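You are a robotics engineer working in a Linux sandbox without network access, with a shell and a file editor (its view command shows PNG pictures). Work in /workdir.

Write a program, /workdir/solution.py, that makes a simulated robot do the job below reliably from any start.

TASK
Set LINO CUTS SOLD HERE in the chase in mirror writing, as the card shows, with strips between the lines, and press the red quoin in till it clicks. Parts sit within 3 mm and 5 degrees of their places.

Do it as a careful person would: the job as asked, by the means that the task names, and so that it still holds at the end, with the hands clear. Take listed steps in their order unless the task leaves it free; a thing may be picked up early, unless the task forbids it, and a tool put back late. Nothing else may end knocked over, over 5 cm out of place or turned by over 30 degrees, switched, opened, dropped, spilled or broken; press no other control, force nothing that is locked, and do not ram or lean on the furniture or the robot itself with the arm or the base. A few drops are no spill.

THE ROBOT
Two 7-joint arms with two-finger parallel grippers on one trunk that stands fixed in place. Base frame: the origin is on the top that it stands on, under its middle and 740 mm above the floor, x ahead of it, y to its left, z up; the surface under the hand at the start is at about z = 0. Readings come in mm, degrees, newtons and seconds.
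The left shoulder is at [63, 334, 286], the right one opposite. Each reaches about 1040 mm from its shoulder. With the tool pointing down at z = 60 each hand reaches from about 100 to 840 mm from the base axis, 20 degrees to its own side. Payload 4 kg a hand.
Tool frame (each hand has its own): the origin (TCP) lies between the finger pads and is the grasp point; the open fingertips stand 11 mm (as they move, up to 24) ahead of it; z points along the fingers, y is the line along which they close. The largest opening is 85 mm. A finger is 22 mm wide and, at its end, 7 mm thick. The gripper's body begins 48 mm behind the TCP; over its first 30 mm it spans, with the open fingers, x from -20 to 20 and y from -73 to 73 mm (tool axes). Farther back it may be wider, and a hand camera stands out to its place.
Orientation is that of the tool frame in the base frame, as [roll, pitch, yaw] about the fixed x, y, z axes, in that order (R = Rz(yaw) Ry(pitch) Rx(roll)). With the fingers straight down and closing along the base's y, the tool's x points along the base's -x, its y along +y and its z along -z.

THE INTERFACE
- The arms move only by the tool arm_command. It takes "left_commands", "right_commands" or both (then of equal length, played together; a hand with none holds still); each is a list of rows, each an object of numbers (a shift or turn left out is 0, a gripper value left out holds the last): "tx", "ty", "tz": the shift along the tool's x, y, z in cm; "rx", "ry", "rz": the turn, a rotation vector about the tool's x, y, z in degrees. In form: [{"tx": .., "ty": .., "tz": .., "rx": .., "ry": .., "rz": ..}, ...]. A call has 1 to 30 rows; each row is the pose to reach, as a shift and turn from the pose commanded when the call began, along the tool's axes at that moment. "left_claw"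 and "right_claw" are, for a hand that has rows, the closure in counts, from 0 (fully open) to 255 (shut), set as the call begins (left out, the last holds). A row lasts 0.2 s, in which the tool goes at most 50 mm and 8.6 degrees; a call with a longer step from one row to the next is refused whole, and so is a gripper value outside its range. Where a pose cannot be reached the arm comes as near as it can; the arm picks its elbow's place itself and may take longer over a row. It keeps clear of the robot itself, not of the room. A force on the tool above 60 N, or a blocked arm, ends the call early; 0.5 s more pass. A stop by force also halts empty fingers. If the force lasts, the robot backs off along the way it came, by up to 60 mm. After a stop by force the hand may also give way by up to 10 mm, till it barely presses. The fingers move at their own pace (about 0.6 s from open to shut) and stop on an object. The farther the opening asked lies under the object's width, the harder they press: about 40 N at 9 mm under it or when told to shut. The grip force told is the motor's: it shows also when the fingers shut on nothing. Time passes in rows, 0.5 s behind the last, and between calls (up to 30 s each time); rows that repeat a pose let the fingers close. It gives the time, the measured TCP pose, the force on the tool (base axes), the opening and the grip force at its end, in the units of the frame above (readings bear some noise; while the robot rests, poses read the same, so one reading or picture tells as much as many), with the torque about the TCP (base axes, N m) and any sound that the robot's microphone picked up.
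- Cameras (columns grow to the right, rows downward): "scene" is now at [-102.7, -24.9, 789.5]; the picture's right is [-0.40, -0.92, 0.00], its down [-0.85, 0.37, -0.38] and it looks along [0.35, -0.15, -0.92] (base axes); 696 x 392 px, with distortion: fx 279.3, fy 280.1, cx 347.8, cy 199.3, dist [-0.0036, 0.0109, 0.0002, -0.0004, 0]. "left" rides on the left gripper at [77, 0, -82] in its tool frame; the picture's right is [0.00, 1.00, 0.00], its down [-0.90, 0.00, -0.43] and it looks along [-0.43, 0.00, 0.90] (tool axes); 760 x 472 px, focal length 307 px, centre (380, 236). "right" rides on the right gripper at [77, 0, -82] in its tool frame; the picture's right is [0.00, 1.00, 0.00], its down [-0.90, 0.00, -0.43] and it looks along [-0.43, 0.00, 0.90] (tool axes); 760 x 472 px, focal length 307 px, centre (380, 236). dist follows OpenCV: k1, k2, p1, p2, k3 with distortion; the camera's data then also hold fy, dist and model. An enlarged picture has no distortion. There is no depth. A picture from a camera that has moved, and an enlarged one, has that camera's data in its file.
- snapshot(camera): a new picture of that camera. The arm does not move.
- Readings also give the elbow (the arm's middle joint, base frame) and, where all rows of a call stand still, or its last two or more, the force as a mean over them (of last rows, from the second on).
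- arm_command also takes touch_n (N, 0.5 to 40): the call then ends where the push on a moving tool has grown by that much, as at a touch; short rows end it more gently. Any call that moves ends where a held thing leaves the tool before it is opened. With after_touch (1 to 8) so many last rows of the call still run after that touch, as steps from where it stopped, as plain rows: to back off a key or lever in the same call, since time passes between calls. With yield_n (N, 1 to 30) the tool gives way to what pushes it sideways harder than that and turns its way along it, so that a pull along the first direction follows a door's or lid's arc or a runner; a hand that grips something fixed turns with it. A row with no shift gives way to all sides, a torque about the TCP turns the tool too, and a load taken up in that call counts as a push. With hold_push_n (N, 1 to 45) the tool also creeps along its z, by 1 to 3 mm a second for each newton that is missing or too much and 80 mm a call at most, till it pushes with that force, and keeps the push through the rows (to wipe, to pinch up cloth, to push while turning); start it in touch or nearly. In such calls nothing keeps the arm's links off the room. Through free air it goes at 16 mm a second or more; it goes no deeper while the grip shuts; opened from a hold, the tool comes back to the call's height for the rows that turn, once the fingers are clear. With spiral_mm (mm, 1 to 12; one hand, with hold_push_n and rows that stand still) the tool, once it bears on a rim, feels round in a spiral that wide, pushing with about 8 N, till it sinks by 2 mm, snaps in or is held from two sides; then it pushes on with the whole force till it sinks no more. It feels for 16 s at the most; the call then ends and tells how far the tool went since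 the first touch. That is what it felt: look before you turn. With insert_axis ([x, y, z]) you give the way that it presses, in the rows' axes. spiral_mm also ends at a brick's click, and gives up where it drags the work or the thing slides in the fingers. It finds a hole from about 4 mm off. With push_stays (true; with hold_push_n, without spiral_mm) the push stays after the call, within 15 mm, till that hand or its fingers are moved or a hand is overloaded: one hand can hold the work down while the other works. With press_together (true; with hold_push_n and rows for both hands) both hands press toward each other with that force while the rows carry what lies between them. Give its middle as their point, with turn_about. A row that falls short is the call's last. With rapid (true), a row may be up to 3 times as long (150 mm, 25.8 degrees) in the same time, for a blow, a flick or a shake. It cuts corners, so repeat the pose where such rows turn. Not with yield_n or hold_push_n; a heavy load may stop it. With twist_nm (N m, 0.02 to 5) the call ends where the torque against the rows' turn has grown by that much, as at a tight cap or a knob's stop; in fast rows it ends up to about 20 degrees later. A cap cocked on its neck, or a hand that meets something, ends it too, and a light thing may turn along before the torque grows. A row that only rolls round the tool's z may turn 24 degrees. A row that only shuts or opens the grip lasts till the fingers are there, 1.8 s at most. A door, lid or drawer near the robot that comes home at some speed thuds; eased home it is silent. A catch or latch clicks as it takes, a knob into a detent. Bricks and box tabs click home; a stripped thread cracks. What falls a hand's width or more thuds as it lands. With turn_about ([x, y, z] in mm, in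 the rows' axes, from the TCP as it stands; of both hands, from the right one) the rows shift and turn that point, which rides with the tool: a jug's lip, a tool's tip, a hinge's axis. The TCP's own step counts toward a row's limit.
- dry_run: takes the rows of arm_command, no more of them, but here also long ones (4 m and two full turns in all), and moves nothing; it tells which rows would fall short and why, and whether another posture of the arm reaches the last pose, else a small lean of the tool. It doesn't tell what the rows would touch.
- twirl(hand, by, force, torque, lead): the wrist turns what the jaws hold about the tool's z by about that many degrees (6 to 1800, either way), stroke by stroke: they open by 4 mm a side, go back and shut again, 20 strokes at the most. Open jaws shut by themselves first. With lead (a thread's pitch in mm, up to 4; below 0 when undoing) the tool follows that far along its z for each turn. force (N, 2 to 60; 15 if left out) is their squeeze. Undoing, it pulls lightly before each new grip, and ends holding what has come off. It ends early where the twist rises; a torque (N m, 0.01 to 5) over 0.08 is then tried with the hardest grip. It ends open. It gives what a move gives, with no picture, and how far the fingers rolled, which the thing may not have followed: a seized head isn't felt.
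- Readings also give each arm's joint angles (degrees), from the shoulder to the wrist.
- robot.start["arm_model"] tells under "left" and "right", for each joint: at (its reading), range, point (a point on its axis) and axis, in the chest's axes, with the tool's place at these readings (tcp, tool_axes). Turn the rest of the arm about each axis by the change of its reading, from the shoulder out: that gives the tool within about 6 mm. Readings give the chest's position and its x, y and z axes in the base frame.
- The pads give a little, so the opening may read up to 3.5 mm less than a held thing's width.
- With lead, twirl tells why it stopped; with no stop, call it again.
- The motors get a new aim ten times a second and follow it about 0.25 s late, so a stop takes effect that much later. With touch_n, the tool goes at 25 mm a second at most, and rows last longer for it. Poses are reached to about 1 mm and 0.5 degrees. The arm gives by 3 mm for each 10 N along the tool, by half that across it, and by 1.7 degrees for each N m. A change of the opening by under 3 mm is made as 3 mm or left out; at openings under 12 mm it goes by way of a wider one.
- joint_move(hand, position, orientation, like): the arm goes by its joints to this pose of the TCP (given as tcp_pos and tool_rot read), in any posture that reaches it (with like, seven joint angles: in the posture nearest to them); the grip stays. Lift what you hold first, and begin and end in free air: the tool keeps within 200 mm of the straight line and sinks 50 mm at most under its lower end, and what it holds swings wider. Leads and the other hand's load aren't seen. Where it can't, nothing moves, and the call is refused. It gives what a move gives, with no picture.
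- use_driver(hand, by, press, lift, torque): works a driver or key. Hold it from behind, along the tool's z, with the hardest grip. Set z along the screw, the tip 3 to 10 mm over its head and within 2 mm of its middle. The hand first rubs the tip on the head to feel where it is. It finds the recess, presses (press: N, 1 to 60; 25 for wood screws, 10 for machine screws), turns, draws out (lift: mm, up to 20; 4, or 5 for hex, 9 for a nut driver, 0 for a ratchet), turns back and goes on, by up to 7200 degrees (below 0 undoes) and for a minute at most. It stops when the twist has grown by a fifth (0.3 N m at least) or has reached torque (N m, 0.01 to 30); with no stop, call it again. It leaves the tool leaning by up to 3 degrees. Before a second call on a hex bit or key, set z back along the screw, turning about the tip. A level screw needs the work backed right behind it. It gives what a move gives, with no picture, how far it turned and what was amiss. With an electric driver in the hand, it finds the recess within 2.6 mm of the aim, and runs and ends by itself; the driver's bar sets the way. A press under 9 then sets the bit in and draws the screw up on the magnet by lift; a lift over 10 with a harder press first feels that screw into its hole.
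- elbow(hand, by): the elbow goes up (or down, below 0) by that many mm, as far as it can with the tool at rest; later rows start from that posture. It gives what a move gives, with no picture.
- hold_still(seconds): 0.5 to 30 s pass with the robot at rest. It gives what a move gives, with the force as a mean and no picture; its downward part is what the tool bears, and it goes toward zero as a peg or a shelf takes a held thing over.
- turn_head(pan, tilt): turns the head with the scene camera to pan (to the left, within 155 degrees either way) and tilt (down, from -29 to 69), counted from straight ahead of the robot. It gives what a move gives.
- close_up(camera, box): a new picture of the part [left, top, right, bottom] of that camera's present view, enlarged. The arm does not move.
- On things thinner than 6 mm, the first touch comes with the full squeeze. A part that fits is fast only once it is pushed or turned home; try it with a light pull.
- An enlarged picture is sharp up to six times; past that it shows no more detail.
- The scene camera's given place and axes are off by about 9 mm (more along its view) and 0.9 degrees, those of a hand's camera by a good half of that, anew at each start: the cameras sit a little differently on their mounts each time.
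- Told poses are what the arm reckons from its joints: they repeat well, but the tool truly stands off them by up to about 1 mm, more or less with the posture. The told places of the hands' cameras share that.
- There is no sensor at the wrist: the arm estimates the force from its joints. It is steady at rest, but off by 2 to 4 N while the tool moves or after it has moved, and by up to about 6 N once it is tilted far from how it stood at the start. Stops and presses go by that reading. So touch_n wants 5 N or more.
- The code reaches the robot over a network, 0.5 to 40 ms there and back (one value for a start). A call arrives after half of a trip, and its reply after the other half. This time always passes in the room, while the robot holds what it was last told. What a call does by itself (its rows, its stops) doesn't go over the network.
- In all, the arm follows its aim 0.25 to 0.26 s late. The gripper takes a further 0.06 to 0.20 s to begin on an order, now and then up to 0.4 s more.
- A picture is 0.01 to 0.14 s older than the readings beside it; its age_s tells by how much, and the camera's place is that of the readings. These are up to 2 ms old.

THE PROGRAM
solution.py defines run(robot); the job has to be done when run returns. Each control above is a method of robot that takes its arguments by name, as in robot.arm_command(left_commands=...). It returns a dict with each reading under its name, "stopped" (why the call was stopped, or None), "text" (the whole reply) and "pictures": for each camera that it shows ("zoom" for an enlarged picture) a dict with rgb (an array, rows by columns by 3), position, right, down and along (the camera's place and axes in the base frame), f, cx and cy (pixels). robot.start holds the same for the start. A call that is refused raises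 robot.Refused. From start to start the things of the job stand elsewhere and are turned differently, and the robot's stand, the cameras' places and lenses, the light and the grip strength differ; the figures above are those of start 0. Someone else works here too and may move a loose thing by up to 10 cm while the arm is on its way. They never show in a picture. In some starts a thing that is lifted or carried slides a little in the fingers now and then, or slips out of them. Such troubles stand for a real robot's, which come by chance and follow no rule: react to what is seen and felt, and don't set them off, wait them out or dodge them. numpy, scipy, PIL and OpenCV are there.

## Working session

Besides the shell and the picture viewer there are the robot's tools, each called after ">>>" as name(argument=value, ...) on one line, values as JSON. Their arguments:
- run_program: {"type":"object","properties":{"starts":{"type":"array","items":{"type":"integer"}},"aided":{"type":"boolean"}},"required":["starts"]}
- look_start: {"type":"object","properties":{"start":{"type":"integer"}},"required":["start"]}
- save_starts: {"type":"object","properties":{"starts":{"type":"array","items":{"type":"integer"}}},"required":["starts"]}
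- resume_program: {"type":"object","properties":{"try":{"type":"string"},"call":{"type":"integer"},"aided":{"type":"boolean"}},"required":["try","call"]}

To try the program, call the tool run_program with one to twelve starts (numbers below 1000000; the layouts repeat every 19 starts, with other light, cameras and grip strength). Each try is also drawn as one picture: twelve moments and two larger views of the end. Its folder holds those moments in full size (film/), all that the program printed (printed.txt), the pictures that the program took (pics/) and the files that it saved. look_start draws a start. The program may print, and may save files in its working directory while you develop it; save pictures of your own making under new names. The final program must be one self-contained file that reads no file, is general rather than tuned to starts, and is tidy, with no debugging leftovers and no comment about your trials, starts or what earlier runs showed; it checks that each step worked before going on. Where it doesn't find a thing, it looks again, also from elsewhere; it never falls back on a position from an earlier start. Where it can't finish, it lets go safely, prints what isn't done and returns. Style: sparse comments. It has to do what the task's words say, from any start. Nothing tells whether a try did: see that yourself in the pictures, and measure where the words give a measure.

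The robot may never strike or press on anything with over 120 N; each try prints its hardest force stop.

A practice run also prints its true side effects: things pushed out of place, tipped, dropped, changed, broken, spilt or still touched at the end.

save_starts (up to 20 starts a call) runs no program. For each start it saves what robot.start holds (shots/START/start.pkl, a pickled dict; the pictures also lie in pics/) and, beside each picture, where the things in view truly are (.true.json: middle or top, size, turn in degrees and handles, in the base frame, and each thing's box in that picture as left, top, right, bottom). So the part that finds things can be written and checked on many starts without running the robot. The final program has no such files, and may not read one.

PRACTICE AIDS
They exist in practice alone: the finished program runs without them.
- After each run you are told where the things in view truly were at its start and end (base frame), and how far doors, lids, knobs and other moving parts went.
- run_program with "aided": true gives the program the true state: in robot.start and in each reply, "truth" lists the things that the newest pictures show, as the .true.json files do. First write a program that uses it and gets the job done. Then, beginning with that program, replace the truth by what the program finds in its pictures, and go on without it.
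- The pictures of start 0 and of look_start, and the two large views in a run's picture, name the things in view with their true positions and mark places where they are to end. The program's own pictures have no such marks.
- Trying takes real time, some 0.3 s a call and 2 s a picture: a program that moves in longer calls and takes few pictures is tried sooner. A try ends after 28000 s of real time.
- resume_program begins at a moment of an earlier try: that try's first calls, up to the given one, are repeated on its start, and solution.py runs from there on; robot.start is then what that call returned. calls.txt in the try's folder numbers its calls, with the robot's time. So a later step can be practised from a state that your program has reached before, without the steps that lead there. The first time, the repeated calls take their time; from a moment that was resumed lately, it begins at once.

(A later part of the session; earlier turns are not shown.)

>>> run_program(starts=[209,228,247,215,216,218,219,221,222,224,225,227])

```text
start 209: the program ran to its end; ended at 972 s after 531 calls; force stops 0; side effects: none; picture: runs/035_start209/film.png
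truly, at the start (base frame, mm): type chase middle [247.0, -77.0, 9.0], turned -95.0 degrees; letter l block middle [176.0, -346.0, 12.0], turned -63.0 degrees; letter i block middle [137.0, -196.0, 12.0], turned 11.0 degrees; letter n block middle [124.0, 182.0, 12.0], turned -32.0 degrees; letter o block middle [290.0, -315.0, 12.0], turned -100.0 degrees; spacing strip middle [322.0, 68.0, 6.0], turned 34.0 degrees; letter c block middle [186.0, 132.0, 12.0], turned -141.0 degrees; letter u block middle [247.0, 195.0, 12.0], turned 163.0 degrees; letter t block middle [353.0, -313.0, 12.0], turned -8.0 degrees; letter s block middle [300.0, 253.0, 12.0], turned -160.0 degrees; spacing strip middle [381.0, 151.0, 6.0], turned -170.0 degrees; letter s block middle [178.0, 75.0, 12.0], turned -136.0 degrees; letter o block middle [488.0, -319.0, 12.0], turned 8.0 degrees; letter l block middle [243.0, -436.0, 12.0], turned 101.0 degrees; letter d block middle [314.0, -370.0, 12.0], turned -176.0 degrees; spacing strip middle [391.0, -228.0, 6.0], turned -62.0 degrees
truly, at the end (base frame, mm): type chase middle [247.0, -77.0, 9.0], turned -95.0 degrees; letter l block middle [308.0, -121.0, 18.0], turned -95.0 degrees; letter i block middle [309.0, -101.0, 18.0], turned -95.0 degrees; letter n block middle [311.0, -77.0, 18.0], turned 85.0 degrees; letter o block middle [314.0, -47.0, 18.0], turned 85.0 degrees; spacing strip middle [242.0, -77.0, 12.0], turned -95.0 degrees; letter c block middle [262.0, -116.0, 18.0], turned -95.0 degrees; letter u block middle [264.0, -90.0, 18.0], turned -95.0 degrees; letter t block middle [266.0, -63.0, 18.0], turned -95.0 degrees; letter s block middle [216.0, -114.0, 18.0], turned 85.0 degrees; spacing strip middle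 [196.0, -73.0, 12.0], turned 85.0 degrees; letter s block middle [268.0, -40.0, 18.0], turned -95.0 degrees; letter o block middle [218.0, -89.0, 18.0], turned -95.0 degrees; letter l block middle [220.0, -63.0, 18.0], turned -95.0 degrees; letter d block middle [222.0, -38.0, 18.0], turned -95.0 degrees; spacing strip middle [288.0, -81.0, 12.0], turned -95.0 degrees
Done: the lines are set and the quoin has clicked in.
calls 531, 969 s

start 228: the program ran to its end; ended at 1050 s after 562 calls; force stops 0; side effects: none; picture: runs/035_start228/film.png
truly, at the start (base frame, mm): type chase middle [247.0, -77.0, 9.0], turned -95.0 degrees; letter l block middle [176.0, -346.0, 12.0], turned -63.0 degrees; letter i block middle [137.0, -196.0, 12.0], turned 11.0 degrees; letter n block middle [124.0, 182.0, 12.0], turned -32.0 degrees; letter o block middle [290.0, -315.0, 12.0], turned -100.0 degrees; spacing strip middle [322.0, 67.0, 6.0], turned 34.0 degrees; letter c block middle [187.0, 132.0, 12.0], turned -141.0 degrees; letter u block middle [247.0, 195.0, 12.0], turned 163.0 degrees; letter t block middle [353.0, -313.0, 12.0], turned -9.0 degrees; letter s block middle [300.0, 253.0, 12.0], turned -160.0 degrees; spacing strip middle [381.0, 151.0, 6.0], turned -170.0 degrees; letter s block middle [178.0, 75.0, 12.0], turned -136.0 degrees; letter o block middle [488.0, -319.0, 12.0], turned 8.0 degrees; letter l block middle [243.0, -437.0, 12.0], turned 101.0 degrees; letter d block middle [314.0, -370.0, 12.0], turned -176.0 degrees; spacing strip middle [391.0, -228.0, 6.0], turned -62.0 degrees
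truly, at the end (base frame, mm): type chase middle [247.0, -77.0, 9.0], turned -95.0 degrees; letter l block middle [308.0, -121.0, 18.0], turned -95.0 degrees; letter i block middle [309.0, -101.0, 18.0], turned -95.0 degrees; letter n block middle [311.0, -77.0, 18.0], turned 85.0 degrees; letter o block middle [314.0, -47.0, 18.0], turned 85.0 degrees; spacing strip middle [242.0, -77.0, 12.0], turned -95.0 degrees; letter c block middle [262.0, -116.0, 18.0], turned -95.0 degrees; letter u block middle [264.0, -90.0, 18.0], turned -95.0 degrees; letter t block middle [266.0, -63.0, 18.0], turned -95.0 degrees; letter s block middle [216.0, -114.0, 18.0], turned 85.0 degrees; spacing strip middle [196.0, -73.0, 12.0], turned 85.0 degrees; letter s block middle [268.0, -40.0, 18.0], turned 85.0 degrees; letter o block middle [218.0, -89.0, 18.0], turned -95.0 degrees; letter l block middle [220.0, -63.0, 18.0], turned -95.0 degrees; letter d block middle [222.0, -38.0, 18.0], turned -95.0 degrees; spacing strip middle [288.0, -81.0, 12.0], turned -95.0 degrees
Done: the lines are set and the quoin has clicked in.
calls 562, 1076 s

start 247: the program ran to its end; ended at 145 s after 14 calls; force stops 0; side effects: none; picture: runs/035_start247/film.png
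truly, at the start (base frame, mm): type chase middle [247.0, -77.0, 9.0], turned -95.0 degrees; letter l block middle [176.0, -346.0, 12.0], turned -63.0 degrees; letter i block middle [137.0, -196.0, 12.0], turned 11.0 degrees; letter n block middle [124.0, 182.0, 12.0], turned -32.0 degrees; letter o block middle [290.0, -315.0, 12.0], turned -100.0 degrees; spacing strip middle [322.0, 67.0, 6.0], turned 34.0 degrees; letter c block middle [187.0, 132.0, 12.0], turned -141.0 degrees; letter u block middle [247.0, 195.0, 12.0], turned 163.0 degrees; letter t block middle [353.0, -313.0, 12.0], turned -9.0 degrees; letter s block middle [300.0, 253.0, 12.0], turned -160.0 degrees; spacing strip middle [381.0, 151.0, 6.0], turned -170.0 degrees; letter s block middle [178.0, 75.0, 12.0], turned -136.0 degrees; letter o block middle [488.0, -319.0, 12.0], turned 8.0 degrees; letter l block middle [243.0, -437.0, 12.0], turned 101.0 degrees; letter d block middle [314.0, -370.0, 12.0], turned -176.0 degrees; spacing strip middle [391.0, -228.0, 6.0], turned -62.0 degrees
truly, at the end (base frame, mm): type chase middle [247.0, -77.0, 9.0], turned -95.0 degrees; letter l block middle [176.0, -346.0, 12.0], turned -63.0 degrees; letter i block middle [137.0, -196.0, 12.0], turned 11.0 degrees; letter n block middle [124.0, 182.0, 12.0], turned -32.0 degrees; letter o block middle [290.0, -315.0, 12.0], turned -100.0 degrees; spacing strip middle [322.0, 67.0, 6.0], turned 34.0 degrees; letter c block middle [187.0, 132.0, 12.0], turned -141.0 degrees; letter u block middle [247.0, 195.0, 12.0], turned 163.0 degrees; letter t block middle [353.0, -313.0, 12.0], turned -9.0 degrees; letter s block middle [300.0, 253.0, 12.0], turned -160.0 degrees; spacing strip middle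 [381.0, 151.0, 6.0], turned -170.0 degrees; letter s block middle [178.0, 75.0, 12.0], turned -136.0 degrees; letter o block middle [488.0, -319.0, 12.0], turned 8.0 degrees; letter l block middle [243.0, -437.0, 12.0], turned 101.0 degrees; letter d block middle [314.0, -370.0, 12.0], turned -176.0 degrees; spacing strip middle [391.0, -228.0, 6.0], turned -62.0 degrees
Trying again: the right arm cannot get out of the way.
Trying again: the right arm cannot get out of the way.
Trying again: the right arm cannot get out of the way.
Trying again: the right arm cannot get out of the way.
Trying again: the right arm cannot get out of the way.
Not done: too many tries have failed. Not in place: L, I, N, O, strip, C, U, T, S, strip, S, O, L, D, strip, H, E, R, E, quoin.
calls 14, 466 s

start 215: the program ran to its end; ended at 1122 s after 596 calls; force stops 0; side effects: none; picture: runs/035_start215/film.png
truly, at the start (base frame, mm): type chase middle [326.0, 126.0, 9.0], turned -80.0 degrees; letter l block middle [199.0, -295.0, 12.0], turned 135.0 degrees; letter i block middle [146.0, -92.0, 12.0], turned -107.0 degrees; letter n block middle [381.0, 481.0, 12.0], turned 161.0 degrees; letter o block middle [297.0, -207.0, 12.0], turned 112.0 degrees; spacing strip middle [392.0, 270.0, 6.0], turned -150.0 degrees; letter c block middle [277.0, 374.0, 12.0], turned -151.0 degrees; letter u block middle [424.0, 365.0, 12.0], turned 12.0 degrees; letter t block middle [134.0, -15.0, 12.0], turned -172.0 degrees; letter s block middle [496.0, 450.0, 12.0], turned 18.0 degrees; spacing strip middle [373.0, 379.0, 6.0], turned -81.0 degrees; letter s block middle [197.0, 299.0, 12.0], turned -95.0 degrees; letter o block middle [372.0, -298.0,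 12.0], turned 4.0 degrees; letter l block middle [429.0, -142.0, 12.0], turned -169.0 degrees; letter d block middle [269.0, -136.0, 12.0], turned -37.0 degrees; spacing strip middle [284.0, -44.0, 6.0], turned -17.0 degrees
truly, at the end (base frame, mm): type chase middle [327.0, 126.0, 9.0], turned -80.0 degrees; letter l block middle [297.0, 132.0, 18.0], turned -80.0 degrees; letter i block middle [393.0, 118.0, 18.0], turned -80.0 degrees; letter n block middle [389.0, 142.0, 18.0], turned 100.0 degrees; letter o block middle [384.0, 171.0, 18.0], turned -80.0 degrees; spacing strip middle [322.0, 125.0, 12.0], turned 100.0 degrees; letter c block middle [351.0, 91.0, 18.0], turned -80.0 degrees; letter u block middle [346.0, 117.0, 18.0], turned -80.0 degrees; letter t block middle [342.0, 144.0, 18.0], turned -80.0 degrees; letter s block middle [338.0, 167.0, 18.0], turned -80.0 degrees; spacing strip middle [277.0, 117.0, 12.0], turned 100.0 degrees; letter s block middle [306.0, 82.0, 18.0], turned -80.0 degrees; letter o block middle [302.0, 107.0, 18.0], turned -80.0 degrees; letter l block middle [396.0, 99.0, 18.0], turned -80.0 degrees; letter d block middle [293.0, 158.0, 18.0], turned -80.0 degrees; spacing strip middle [367.0, 132.0, 12.0], turned 100.0 degrees
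Done: the lines are set and the quoin has clicked in.
calls 596, 1090 s

start 216: the program ran to its end; ended at 1050 s after 588 calls; force stops 0; side effects: none; picture: runs/035_start216/film.png
truly, at the start (base frame, mm): type chase middle [253.0, 98.0, 9.0], turned -78.0 degrees; letter l block middle [238.0, -163.0, 12.0], turned -136.0 degrees; letter i block middle [424.0, -273.0, 12.0], turned 108.0 degrees; letter n block middle [324.0, 426.0, 12.0], turned 88.0 degrees; letter o block middle [180.0, -72.0, 12.0], turned -166.0 degrees; spacing strip middle [433.0, 179.0, 6.0], turned -99.0 degrees; letter c block middle [459.0, 272.0, 12.0], turned -162.0 degrees; letter u block middle [169.0, 296.0, 12.0], turned -116.0 degrees; letter t block middle [380.0, -166.0, 12.0], turned 132.0 degrees; letter s block middle [285.0, 247.0, 12.0], turned -130.0 degrees; spacing strip middle [382.0, 413.0, 6.0], turned -71.0 degrees; letter s block middle [225.0, 342.0, 12.0], turned -12.0 degrees; letter o block middle [53.0, -167.0, 12.0], turned 123.0 degrees; letter l block middle [351.0, 260.0, 12.0], turned -104.0 degrees; letter d block middle [116.0, -101.0, 12.0], turned -128.0 degrees; spacing strip middle [428.0, 0.0, 6.0], turned -92.0 degrees
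truly, at the end (base frame, mm): type chase middle [253.0, 98.0, 9.0], turned -78.0 degrees; letter l block middle [223.0, 104.0, 18.0], turned -78.0 degrees; letter i block middle [320.0, 94.0, 18.0], turned -78.0 degrees; letter n block middle [315.0, 117.0, 18.0], turned -78.0 degrees; letter o block middle [308.0, 147.0, 18.0], turned 102.0 degrees; spacing strip middle [248.0, 97.0, 12.0], turned -78.0 degrees; letter c block middle [279.0, 65.0, 18.0], turned -78.0 degrees; letter u block middle [273.0, 91.0, 18.0], turned -78.0 degrees; letter t block middle [268.0, 117.0, 18.0], turned -78.0 degrees; letter s block middle [263.0, 141.0, 18.0], turned -78.0 degrees; spacing strip middle [203.0, 87.0, 12.0], turned 102.0 degrees; letter s block middle [234.0, 54.0, 18.0], turned -78.0 degrees; letter o block middle [229.0, 79.0, 18.0], turned -78.0 degrees; letter l block middle [324.0, 74.0, 18.0], turned -78.0 degrees; letter d block middle [218.0, 129.0, 18.0], turned -78.0 degrees; spacing strip middle [293.0, 107.0, 12.0], turned 102.0 degrees
Done: the lines are set and the quoin has clicked in.
calls 588, 1017 s

start 218: the program ran to its end; ended at 1125 s after 664 calls; force stops 0; side effects: none; picture: runs/035_start218/film.png
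truly, at the start (base frame, mm): type chase middle [496.0, 29.0, 9.0], turned 10.0 degrees; letter l block middle [569.0, -186.0, 12.0], turned 107.0 degrees; letter i block middle [715.0, 83.0, 12.0], turned -42.0 degrees; letter n block middle [326.0, -132.0, 12.0], turned -122.0 degrees; letter o block middle [917.0, 71.0, 12.0], turned -129.0 degrees; spacing strip middle [340.0, 65.0, 6.0], turned -7.0 degrees; letter c block middle [279.0, 228.0, 12.0], turned -105.0 degrees; letter u block middle [290.0, 134.0, 12.0], turned 136.0 degrees; letter t block middle [808.0, -107.0, 12.0], turned -39.0 degrees; letter s block middle [123.0, 48.0, 12.0], turned -132.0 degrees; spacing strip middle [162.0, 93.0, 6.0], turned 1.0 degrees; letter s block middle [298.0, -39.0, 12.0], turned 113.0 degrees; letter o block middle [660.0, 60.0, 12.0], turned -180.0 degrees; letter l block middle [640.0, -161.0, 12.0], turned 149.0 degrees; letter d block middle [728.0, -88.0, 12.0], turned 61.0 degrees; spacing strip middle [681.0, -11.0, 6.0], turned 34.0 degrees
truly, at the end (base frame, mm): type chase middle [496.0, 29.0, 9.0], turned 10.0 degrees; letter l block middle [523.0, 99.0, 18.0], turned 10.0 degrees; letter i block middle [503.0, 95.0, 18.0], turned -170.0 degrees; letter n block middle [480.0, 91.0, 18.0], turned -170.0 degrees; letter o block middle [515.0, 4.0, 18.0], turned 10.0 degrees; spacing strip middle [505.0, -21.0, 12.0], turned -170.0 degrees; letter c block middle [530.0, 53.0, 18.0], turned 10.0 degrees; letter u block middle [504.0, 49.0, 18.0], turned 10.0 degrees; letter t block middle [478.0, 44.0, 18.0], turned 10.0 degrees; letter s block middle [540.0, 8.0, 18.0], turned -170.0 degrees; spacing strip middle [489.0, 69.0, 12.0], turned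 10.0 degrees; letter s block middle [455.0, 40.0, 18.0], turned -170.0 degrees; letter o block middle [450.0, 86.0, 18.0], turned -170.0 degrees; letter l block middle [490.0, -1.0, 18.0], turned 10.0 degrees; letter d block middle [465.0, -5.0, 18.0], turned 10.0 degrees; spacing strip middle [497.0, 24.0, 12.0], turned 10.0 degrees
Trying again: the fingers did not close squarely on the strip.
Done: the lines are set and the quoin has clicked in.
calls 664, 1069 s

start 219: the program ran to its end; ended at 1263 s after 631 calls; force stops 0; side effects: none; picture: runs/035_start219/film.png
truly, at the start (base frame, mm): type chase middle [325.0, 84.0, 9.0], turned -95.0 degrees; letter l block middle [395.0, -47.0, 12.0], turned 71.0 degrees; letter i block middle [417.0, -222.0, 12.0], turned 170.0 degrees; letter n block middle [594.0, 377.0, 12.0], turned -164.0 degrees; letter o block middle [88.0, -153.0, 12.0], turned -172.0 degrees; spacing strip middle [325.0, 223.0, 6.0], turned -44.0 degrees; letter c block middle [293.0, 440.0, 12.0], turned -94.0 degrees; letter u block middle [289.0, 345.0, 12.0], turned 116.0 degrees; letter t block middle [145.0, -213.0, 12.0], turned 97.0 degrees; letter s block middle [202.0, 366.0, 12.0], turned -1.0 degrees; spacing strip middle [421.0, 362.0, 6.0], turned -107.0 degrees; letter s block middle [374.0, 547.0, 12.0], turned 75.0 degrees; letter o block middle [296.0, -52.0, 12.0], turned 35.0 degrees; letter l block middle [101.0, 140.0, 12.0], turned 120.0 degrees; letter d block middle [365.0, -296.0, 12.0], turned 21.0 degrees; spacing strip middle [342.0, -107.0, 6.0], turned -178.0 degrees
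truly, at the end (base frame, mm): type chase middle [325.0, 84.0, 9.0], turned -95.0 degrees; letter l block middle [386.0, 41.0, 18.0], turned -95.0 degrees; letter i block middle [388.0, 61.0, 18.0], turned -95.0 degrees; letter n block middle [390.0, 84.0, 18.0], turned 85.0 degrees; letter o block middle [296.0, 72.0, 18.0], turned -95.0 degrees; spacing strip middle [320.0, 84.0, 12.0], turned 85.0 degrees; letter c block middle [340.0, 45.0, 18.0], turned -95.0 degrees; letter u block middle [342.0, 71.0, 18.0], turned -95.0 degrees; letter t block middle [344.0, 98.0, 18.0], turned -95.0 degrees; letter s block middle [294.0, 47.0, 18.0], turned -95.0 degrees; spacing strip middle [274.0, 88.0, 12.0], turned 85.0 degrees; letter s block middle [346.0, 121.0, 18.0], turned 85.0 degrees; letter o block middle [392.0, 115.0, 18.0], turned -95.0 degrees; letter l block middle [298.0, 98.0, 18.0], turned -95.0 degrees; letter d block middle [300.0, 123.0, 18.0], turned -95.0 degrees; spacing strip middle [366.0, 80.0, 12.0], turned 85.0 degrees
Done: the lines are set and the quoin has clicked in.
calls 631, 1205 s

start 221: the program ran to its end; ended at 978 s after 590 calls; force stops 0; side effects: none; picture: runs/035_start221/film.png
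truly, at the start (base frame, mm): type chase middle [501.0, 19.0, 9.0], turned 0.0 degrees; letter l block middle [891.0, 101.0, 12.0], turned 2.0 degrees; letter i block middle [668.0, 120.0, 12.0], turned 86.0 degrees; letter n block middle [432.0, -225.0, 12.0], turned 87.0 degrees; letter o block middle [871.0, -107.0, 12.0], turned -73.0 degrees; spacing strip middle [349.0, 42.0, 6.0], turned -173.0 degrees; letter c block middle [182.0, -88.0, 12.0], turned -91.0 degrees; letter u block middle [245.0, 56.0, 12.0], turned 94.0 degrees; letter t block middle [730.0, -84.0, 12.0], turned 14.0 degrees; letter s block middle [455.0, -146.0, 12.0], turned -13.0 degrees; spacing strip middle [215.0, -25.0, 6.0], turned -33.0 degrees; letter s block middle [190.0, 56.0, 12.0], turned 135.0 degrees; letter o block middle [614.0, -127.0, 12.0], turned -174.0 degrees; letter l block middle [292.0, -16.0, 12.0], turned 164.0 degrees; letter d block middle [600.0, -43.0, 12.0], turned -100.0 degrees; spacing strip middle [664.0, 50.0, 6.0], turned 12.0 degrees
truly, at the end (base frame, mm): type chase middle [501.0, 19.0, 9.0], turned 0.0 degrees; letter l block middle [489.0, -9.0, 18.0], turned 0.0 degrees; letter i block middle [519.0, 83.0, 18.0], turned 0.0 degrees; letter n block middle [495.0, 83.0, 18.0], turned 0.0 degrees; letter o block middle [515.0, -9.0, 18.0], turned -180.0 degrees; spacing strip middle [501.0, 60.0, 12.0], turned -180.0 degrees; letter c block middle [539.0, 37.0, 18.0], turned 0.0 degrees; letter u block middle [512.0, 37.0, 18.0], turned 0.0 degrees; letter t block middle [486.0, 37.0, 18.0], turned 0.0 degrees; letter s block middle [540.0, -9.0, 18.0], turned -180.0 degrees; spacing strip middle [501.0, 14.0, 12.0], turned -180.0 degrees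; letter s block middle [461.0, 37.0, 18.0], turned -180.0 degrees; letter o block middle [465.0, 83.0, 18.0], turned -180.0 degrees; letter l block middle [539.0, 83.0, 18.0], turned 0.0 degrees; letter d block middle [463.0, -9.0, 18.0], turned 0.0 degrees; spacing strip middle [501.0, -32.0, 12.0], turned 0.0 degrees
Done: the lines are set and the quoin has clicked in.
calls 590, 951 s

start 222: the program ran to its end; ended at 1008 s after 623 calls; force stops 0; side effects: none; picture: runs/035_start222/film.png
truly, at the start (base frame, mm): type chase middle [444.0, -205.0, 9.0], turned -42.0 degrees; letter l block middle [217.0, -173.0, 12.0], turned -28.0 degrees; letter i block middle [600.0, -241.0, 12.0], turned 96.0 degrees; letter n block middle [205.0, -44.0, 12.0], turned -153.0 degrees; letter o block middle [401.0, -525.0, 12.0], turned -80.0 degrees; spacing strip middle [291.0, -46.0, 6.0], turned -41.0 degrees; letter c block middle [198.0, -355.0, 12.0], turned 169.0 degrees; letter u block middle [293.0, 38.0, 12.0], turned -3.0 degrees; letter t block middle [466.0, -333.0, 12.0], turned -63.0 degrees; letter s block middle [362.0, -107.0, 12.0], turned 15.0 degrees; spacing strip middle [261.0, 109.0, 6.0], turned -169.0 degrees; letter s block middle [276.0, -353.0, 12.0], turned -32.0 degrees; letter o block middle [684.0, -566.0, 12.0], turned -132.0 degrees; letter l block middle [595.0, -592.0, 12.0], turned -78.0 degrees; letter d block middle [513.0, -517.0, 12.0], turned 50.0 degrees; spacing strip middle [583.0, -300.0, 6.0], turned -43.0 degrees
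truly, at the end (base frame, mm): type chase middle [444.0, -205.0, 9.0], turned -42.0 degrees; letter l block middle [417.0, -218.0, 18.0], turned -42.0 degrees; letter i block middle [500.0, -169.0, 18.0], turned -42.0 degrees; letter n block middle [482.0, -153.0, 18.0], turned 138.0 degrees; letter o block middle [460.0, -133.0, 18.0], turned 138.0 degrees; spacing strip middle [441.0, -209.0, 12.0], turned 138.0 degrees; letter c block middle [484.0, -216.0, 18.0], turned -42.0 degrees; letter u block middle [465.0, -199.0, 18.0], turned -42.0 degrees; letter t block middle [445.0, -181.0, 18.0], turned -42.0 degrees; letter s block middle [427.0, -165.0, 18.0], turned 138.0 degrees; spacing strip middle [411.0, -243.0, 12.0], turned 138.0 degrees; letter s block middle [455.0, -252.0, 18.0], turned -42.0 degrees; letter o block middle [436.0, -235.0, 18.0], turned -42.0 degrees; letter l block middle [515.0, -182.0, 18.0], turned -42.0 degrees; letter d block middle [398.0, -201.0, 18.0], turned -42.0 degrees; spacing strip middle [472.0, -174.0, 12.0], turned 138.0 degrees
Trying again: the O slipped out of the fingers.
Trying again: the quoin slipped out of the fingers.
Done: the lines are set and the quoin has clicked in.
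calls 623, 994 s

start 224: the program ran to its end; ended at 1217 s after 632 calls; force stops 0; side effects: none; picture: runs/035_start224/film.png
truly, at the start (base frame, mm): type chase middle [340.0, -153.0, 9.0], turned -90.0 degrees; letter i block middle [226.0, -257.0, 12.0], turned -148.0 degrees; letter n block middle [266.0, 2.0, 12.0], turned 138.0 degrees; letter o block middle [248.0, -376.0, 12.0], turned -44.0 degrees; spacing strip middle [361.0, 31.0, 6.0], turned -102.0 degrees; letter c block middle [119.0, -127.0, 12.0], turned 79.0 degrees; letter u block middle [223.0, 61.0, 12.0], turned -102.0 degrees; letter t block middle [444.0, -273.0, 12.0], turned -120.0 degrees; letter s block middle [174.0, 134.0, 12.0], turned 152.0 degrees; spacing strip middle [382.0, 175.0, 6.0], turned 60.0 degrees; letter s block middle [205.0, 257.0, 12.0], turned -124.0 degrees; letter o block middle [331.0, -567.0, 12.0], turned 122.0 degrees; letter l block middle [457.0, -52.0, 12.0], turned -48.0 degrees; letter d block middle [345.0, -263.0, 12.0], turned 19.0 degrees; spacing strip middle [393.0, -289.0, 6.0], turned -93.0 degrees; letter h block middle [442.0, 36.0, 12.0], turned 80.0 degrees
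truly, at the end (base frame, mm): type chase middle [340.0, -153.0, 9.0], turned -90.0 degrees; letter l block middle [312.0, -142.0, 18.0], turned -90.0 degrees; letter i block middle [405.0, -172.0, 18.0], turned 90.0 degrees; letter n block middle [404.0, -148.0, 18.0], turned -90.0 degrees; letter o block middle [312.0, -168.0, 18.0], turned 90.0 degrees; spacing strip middle [381.0, -154.0, 12.0], turned 90.0 degrees; letter c block middle [359.0, -191.0, 18.0], turned -90.0 degrees; letter u block middle [358.0, -165.0, 18.0], turned -90.0 degrees; letter t block middle [358.0, -138.0, 18.0], turned -90.0 degrees; letter s block middle [358.0, -115.0, 18.0], turned -90.0 degrees; spacing strip middle [335.0, -153.0, 12.0], turned -90.0 degrees; letter s block middle [313.0, -193.0, 18.0], turned 90.0 degrees; letter o block middle [404.0, -118.0, 18.0], turned -90.0 degrees; letter l block middle [405.0, -192.0, 18.0], turned -90.0 degrees; letter d block middle [312.0, -117.0, 18.0], turned -90.0 degrees; spacing strip middle [289.0, -154.0, 12.0], turned 90.0 degrees
Done: the lines are set and the quoin has clicked in.
calls 632, 1209 s

start 225: the program ran to its end; ended at 1050 s after 577 calls; force stops 0; side effects: none; picture: runs/035_start225/film.png
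truly, at the start (base frame, mm): type chase middle [321.0, 138.0, 9.0], turned -97.0 degrees; letter l block middle [190.0, -42.0, 12.0], turned 82.0 degrees; letter i block middle [230.0, -139.0, 12.0], turned 22.0 degrees; letter n block middle [288.0, 293.0, 12.0], turned 9.0 degrees; letter o block middle [315.0, -339.0, 12.0], turned 2.0 degrees; spacing strip middle [360.0, 318.0, 6.0], turned -100.0 degrees; letter c block middle [307.0, 464.0, 12.0], turned -170.0 degrees; letter u block middle [459.0, 261.0, 12.0], turned -40.0 degrees; letter t block middle [188.0, -193.0, 12.0], turned -129.0 degrees; spacing strip middle [437.0, 434.0, 6.0], turned 55.0 degrees; letter s block middle [321.0, 403.0, 12.0], turned -71.0 degrees; letter o block middle [117.0, -139.0, 12.0], turned -111.0 degrees; letter l block middle [285.0, -31.0, 12.0], turned -18.0 degrees; letter d block middle [370.0, -292.0, 12.0], turned -179.0 degrees; spacing strip middle [432.0, -38.0, 6.0], turned 177.0 degrees; letter h block middle [234.0, 363.0, 12.0], turned -91.0 degrees
truly, at the end (base frame, mm): type chase middle [321.0, 138.0, 9.0], turned -97.0 degrees; letter l block middle [295.0, 153.0, 18.0], turned -97.0 degrees; letter i block middle [383.0, 112.0, 18.0], turned -97.0 degrees; letter n block middle [385.0, 136.0, 18.0], turned -97.0 degrees; letter o block middle [389.0, 166.0, 18.0], turned 83.0 degrees; spacing strip middle [270.0, 144.0, 12.0], turned -97.0 degrees; letter c block middle [335.0, 98.0, 18.0], turned -97.0 degrees; letter u block middle [338.0, 125.0, 18.0], turned -97.0 degrees; letter t block middle [341.0, 151.0, 18.0], turned -97.0 degrees; letter s block middle [289.0, 102.0, 18.0], turned -97.0 degrees; spacing strip middle [316.0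, 138.0, 12.0], turned -97.0 degrees; letter s block middle [343.0, 174.0, 18.0], turned 83.0 degrees; letter o block middle [292.0, 127.0, 18.0], turned 83.0 degrees; letter l block middle [380.0, 92.0, 18.0], turned -97.0 degrees; letter d block middle [298.0, 178.0, 18.0], turned -97.0 degrees; spacing strip middle [362.0, 133.0, 12.0], turned -97.0 degrees
Done: the lines are set and the quoin has clicked in.
calls 577, 1032 s

start 227: the program ran to its end; ended at 1393 s after 846 calls; force stops 0; side effects: none; picture: runs/035_start227/film.png
truly, at the start (base frame, mm): type chase middle [300.0, -41.0, 9.0], turned -54.0 degrees; letter l block middle [304.0, -367.0, 12.0], turned 47.0 degrees; letter i block middle [508.0, -238.0, 12.0], turned 117.0 degrees; letter n block middle [108.0, -170.0, 12.0], turned -142.0 degrees; letter o block middle [392.0, -455.0, 12.0], turned 97.0 degrees; spacing strip middle [223.0, 95.0, 6.0], turned -45.0 degrees; letter c block middle [80.0, -44.0, 12.0], turned -56.0 degrees; letter u block middle [180.0, 51.0, 12.0], turned -132.0 degrees; letter t block middle [483.0, -78.0, 12.0], turned 82.0 degrees; letter s block middle [107.0, 91.0, 12.0], turned -49.0 degrees; spacing strip middle [179.0, 214.0, 6.0], turned -134.0 degrees; letter s block middle [14.0, 113.0, 12.0], turned -101.0 degrees; letter o block middle [607.0, -175.0, 12.0], turned 57.0 degrees; letter l block middle [342.0, -234.0, 12.0], turned -28.0 degrees; letter d block middle [354.0, -298.0, 12.0], turned 136.0 degrees; spacing strip middle [464.0, -156.0, 6.0], turned -39.0 degrees
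truly, at the end (base frame, mm): type chase middle [300.0, -41.0, 9.0], turned -54.0 degrees; letter l block middle [271.0, -48.0, 18.0], turned -54.0 degrees; letter i block middle [363.0, -18.0, 18.0], turned -54.0 degrees; letter n block middle [349.0, 1.0, 18.0], turned 126.0 degrees; letter o block middle [286.0, -69.0, 18.0], turned -54.0 degrees; spacing strip middle [296.0, -43.0, 12.0], turned 126.0 degrees; letter c block middle [337.0, -61.0, 18.0], turned -54.0 degrees; letter u block middle [322.0, -39.0, 18.0], turned -54.0 degrees; letter t block middle [306.0, -18.0, 18.0], turned -54.0 degrees; letter s block middle [293.0, 1.0, 18.0], turned 126.0 degrees; spacing strip middle [259.0, -70.0, 12.0], turned 126.0 degrees; letter s block middle [301.0, -89.0, 18.0], turned 126.0 degrees; letter o block middle [331.0, 26.0, 18.0], turned -54.0 degrees; letter l block middle [375.0, -34.0, 18.0], turned -54.0 degrees; letter d block middle [256.0, -27.0, 18.0], turned -54.0 degrees; spacing strip middle [334.0, -17.0, 12.0], turned 126.0 degrees
Trying again: the quoin slipped out of the fingers.
Not done: no hand can get at the quoin. Not in place: quoin.
calls 846, 1346 s
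```

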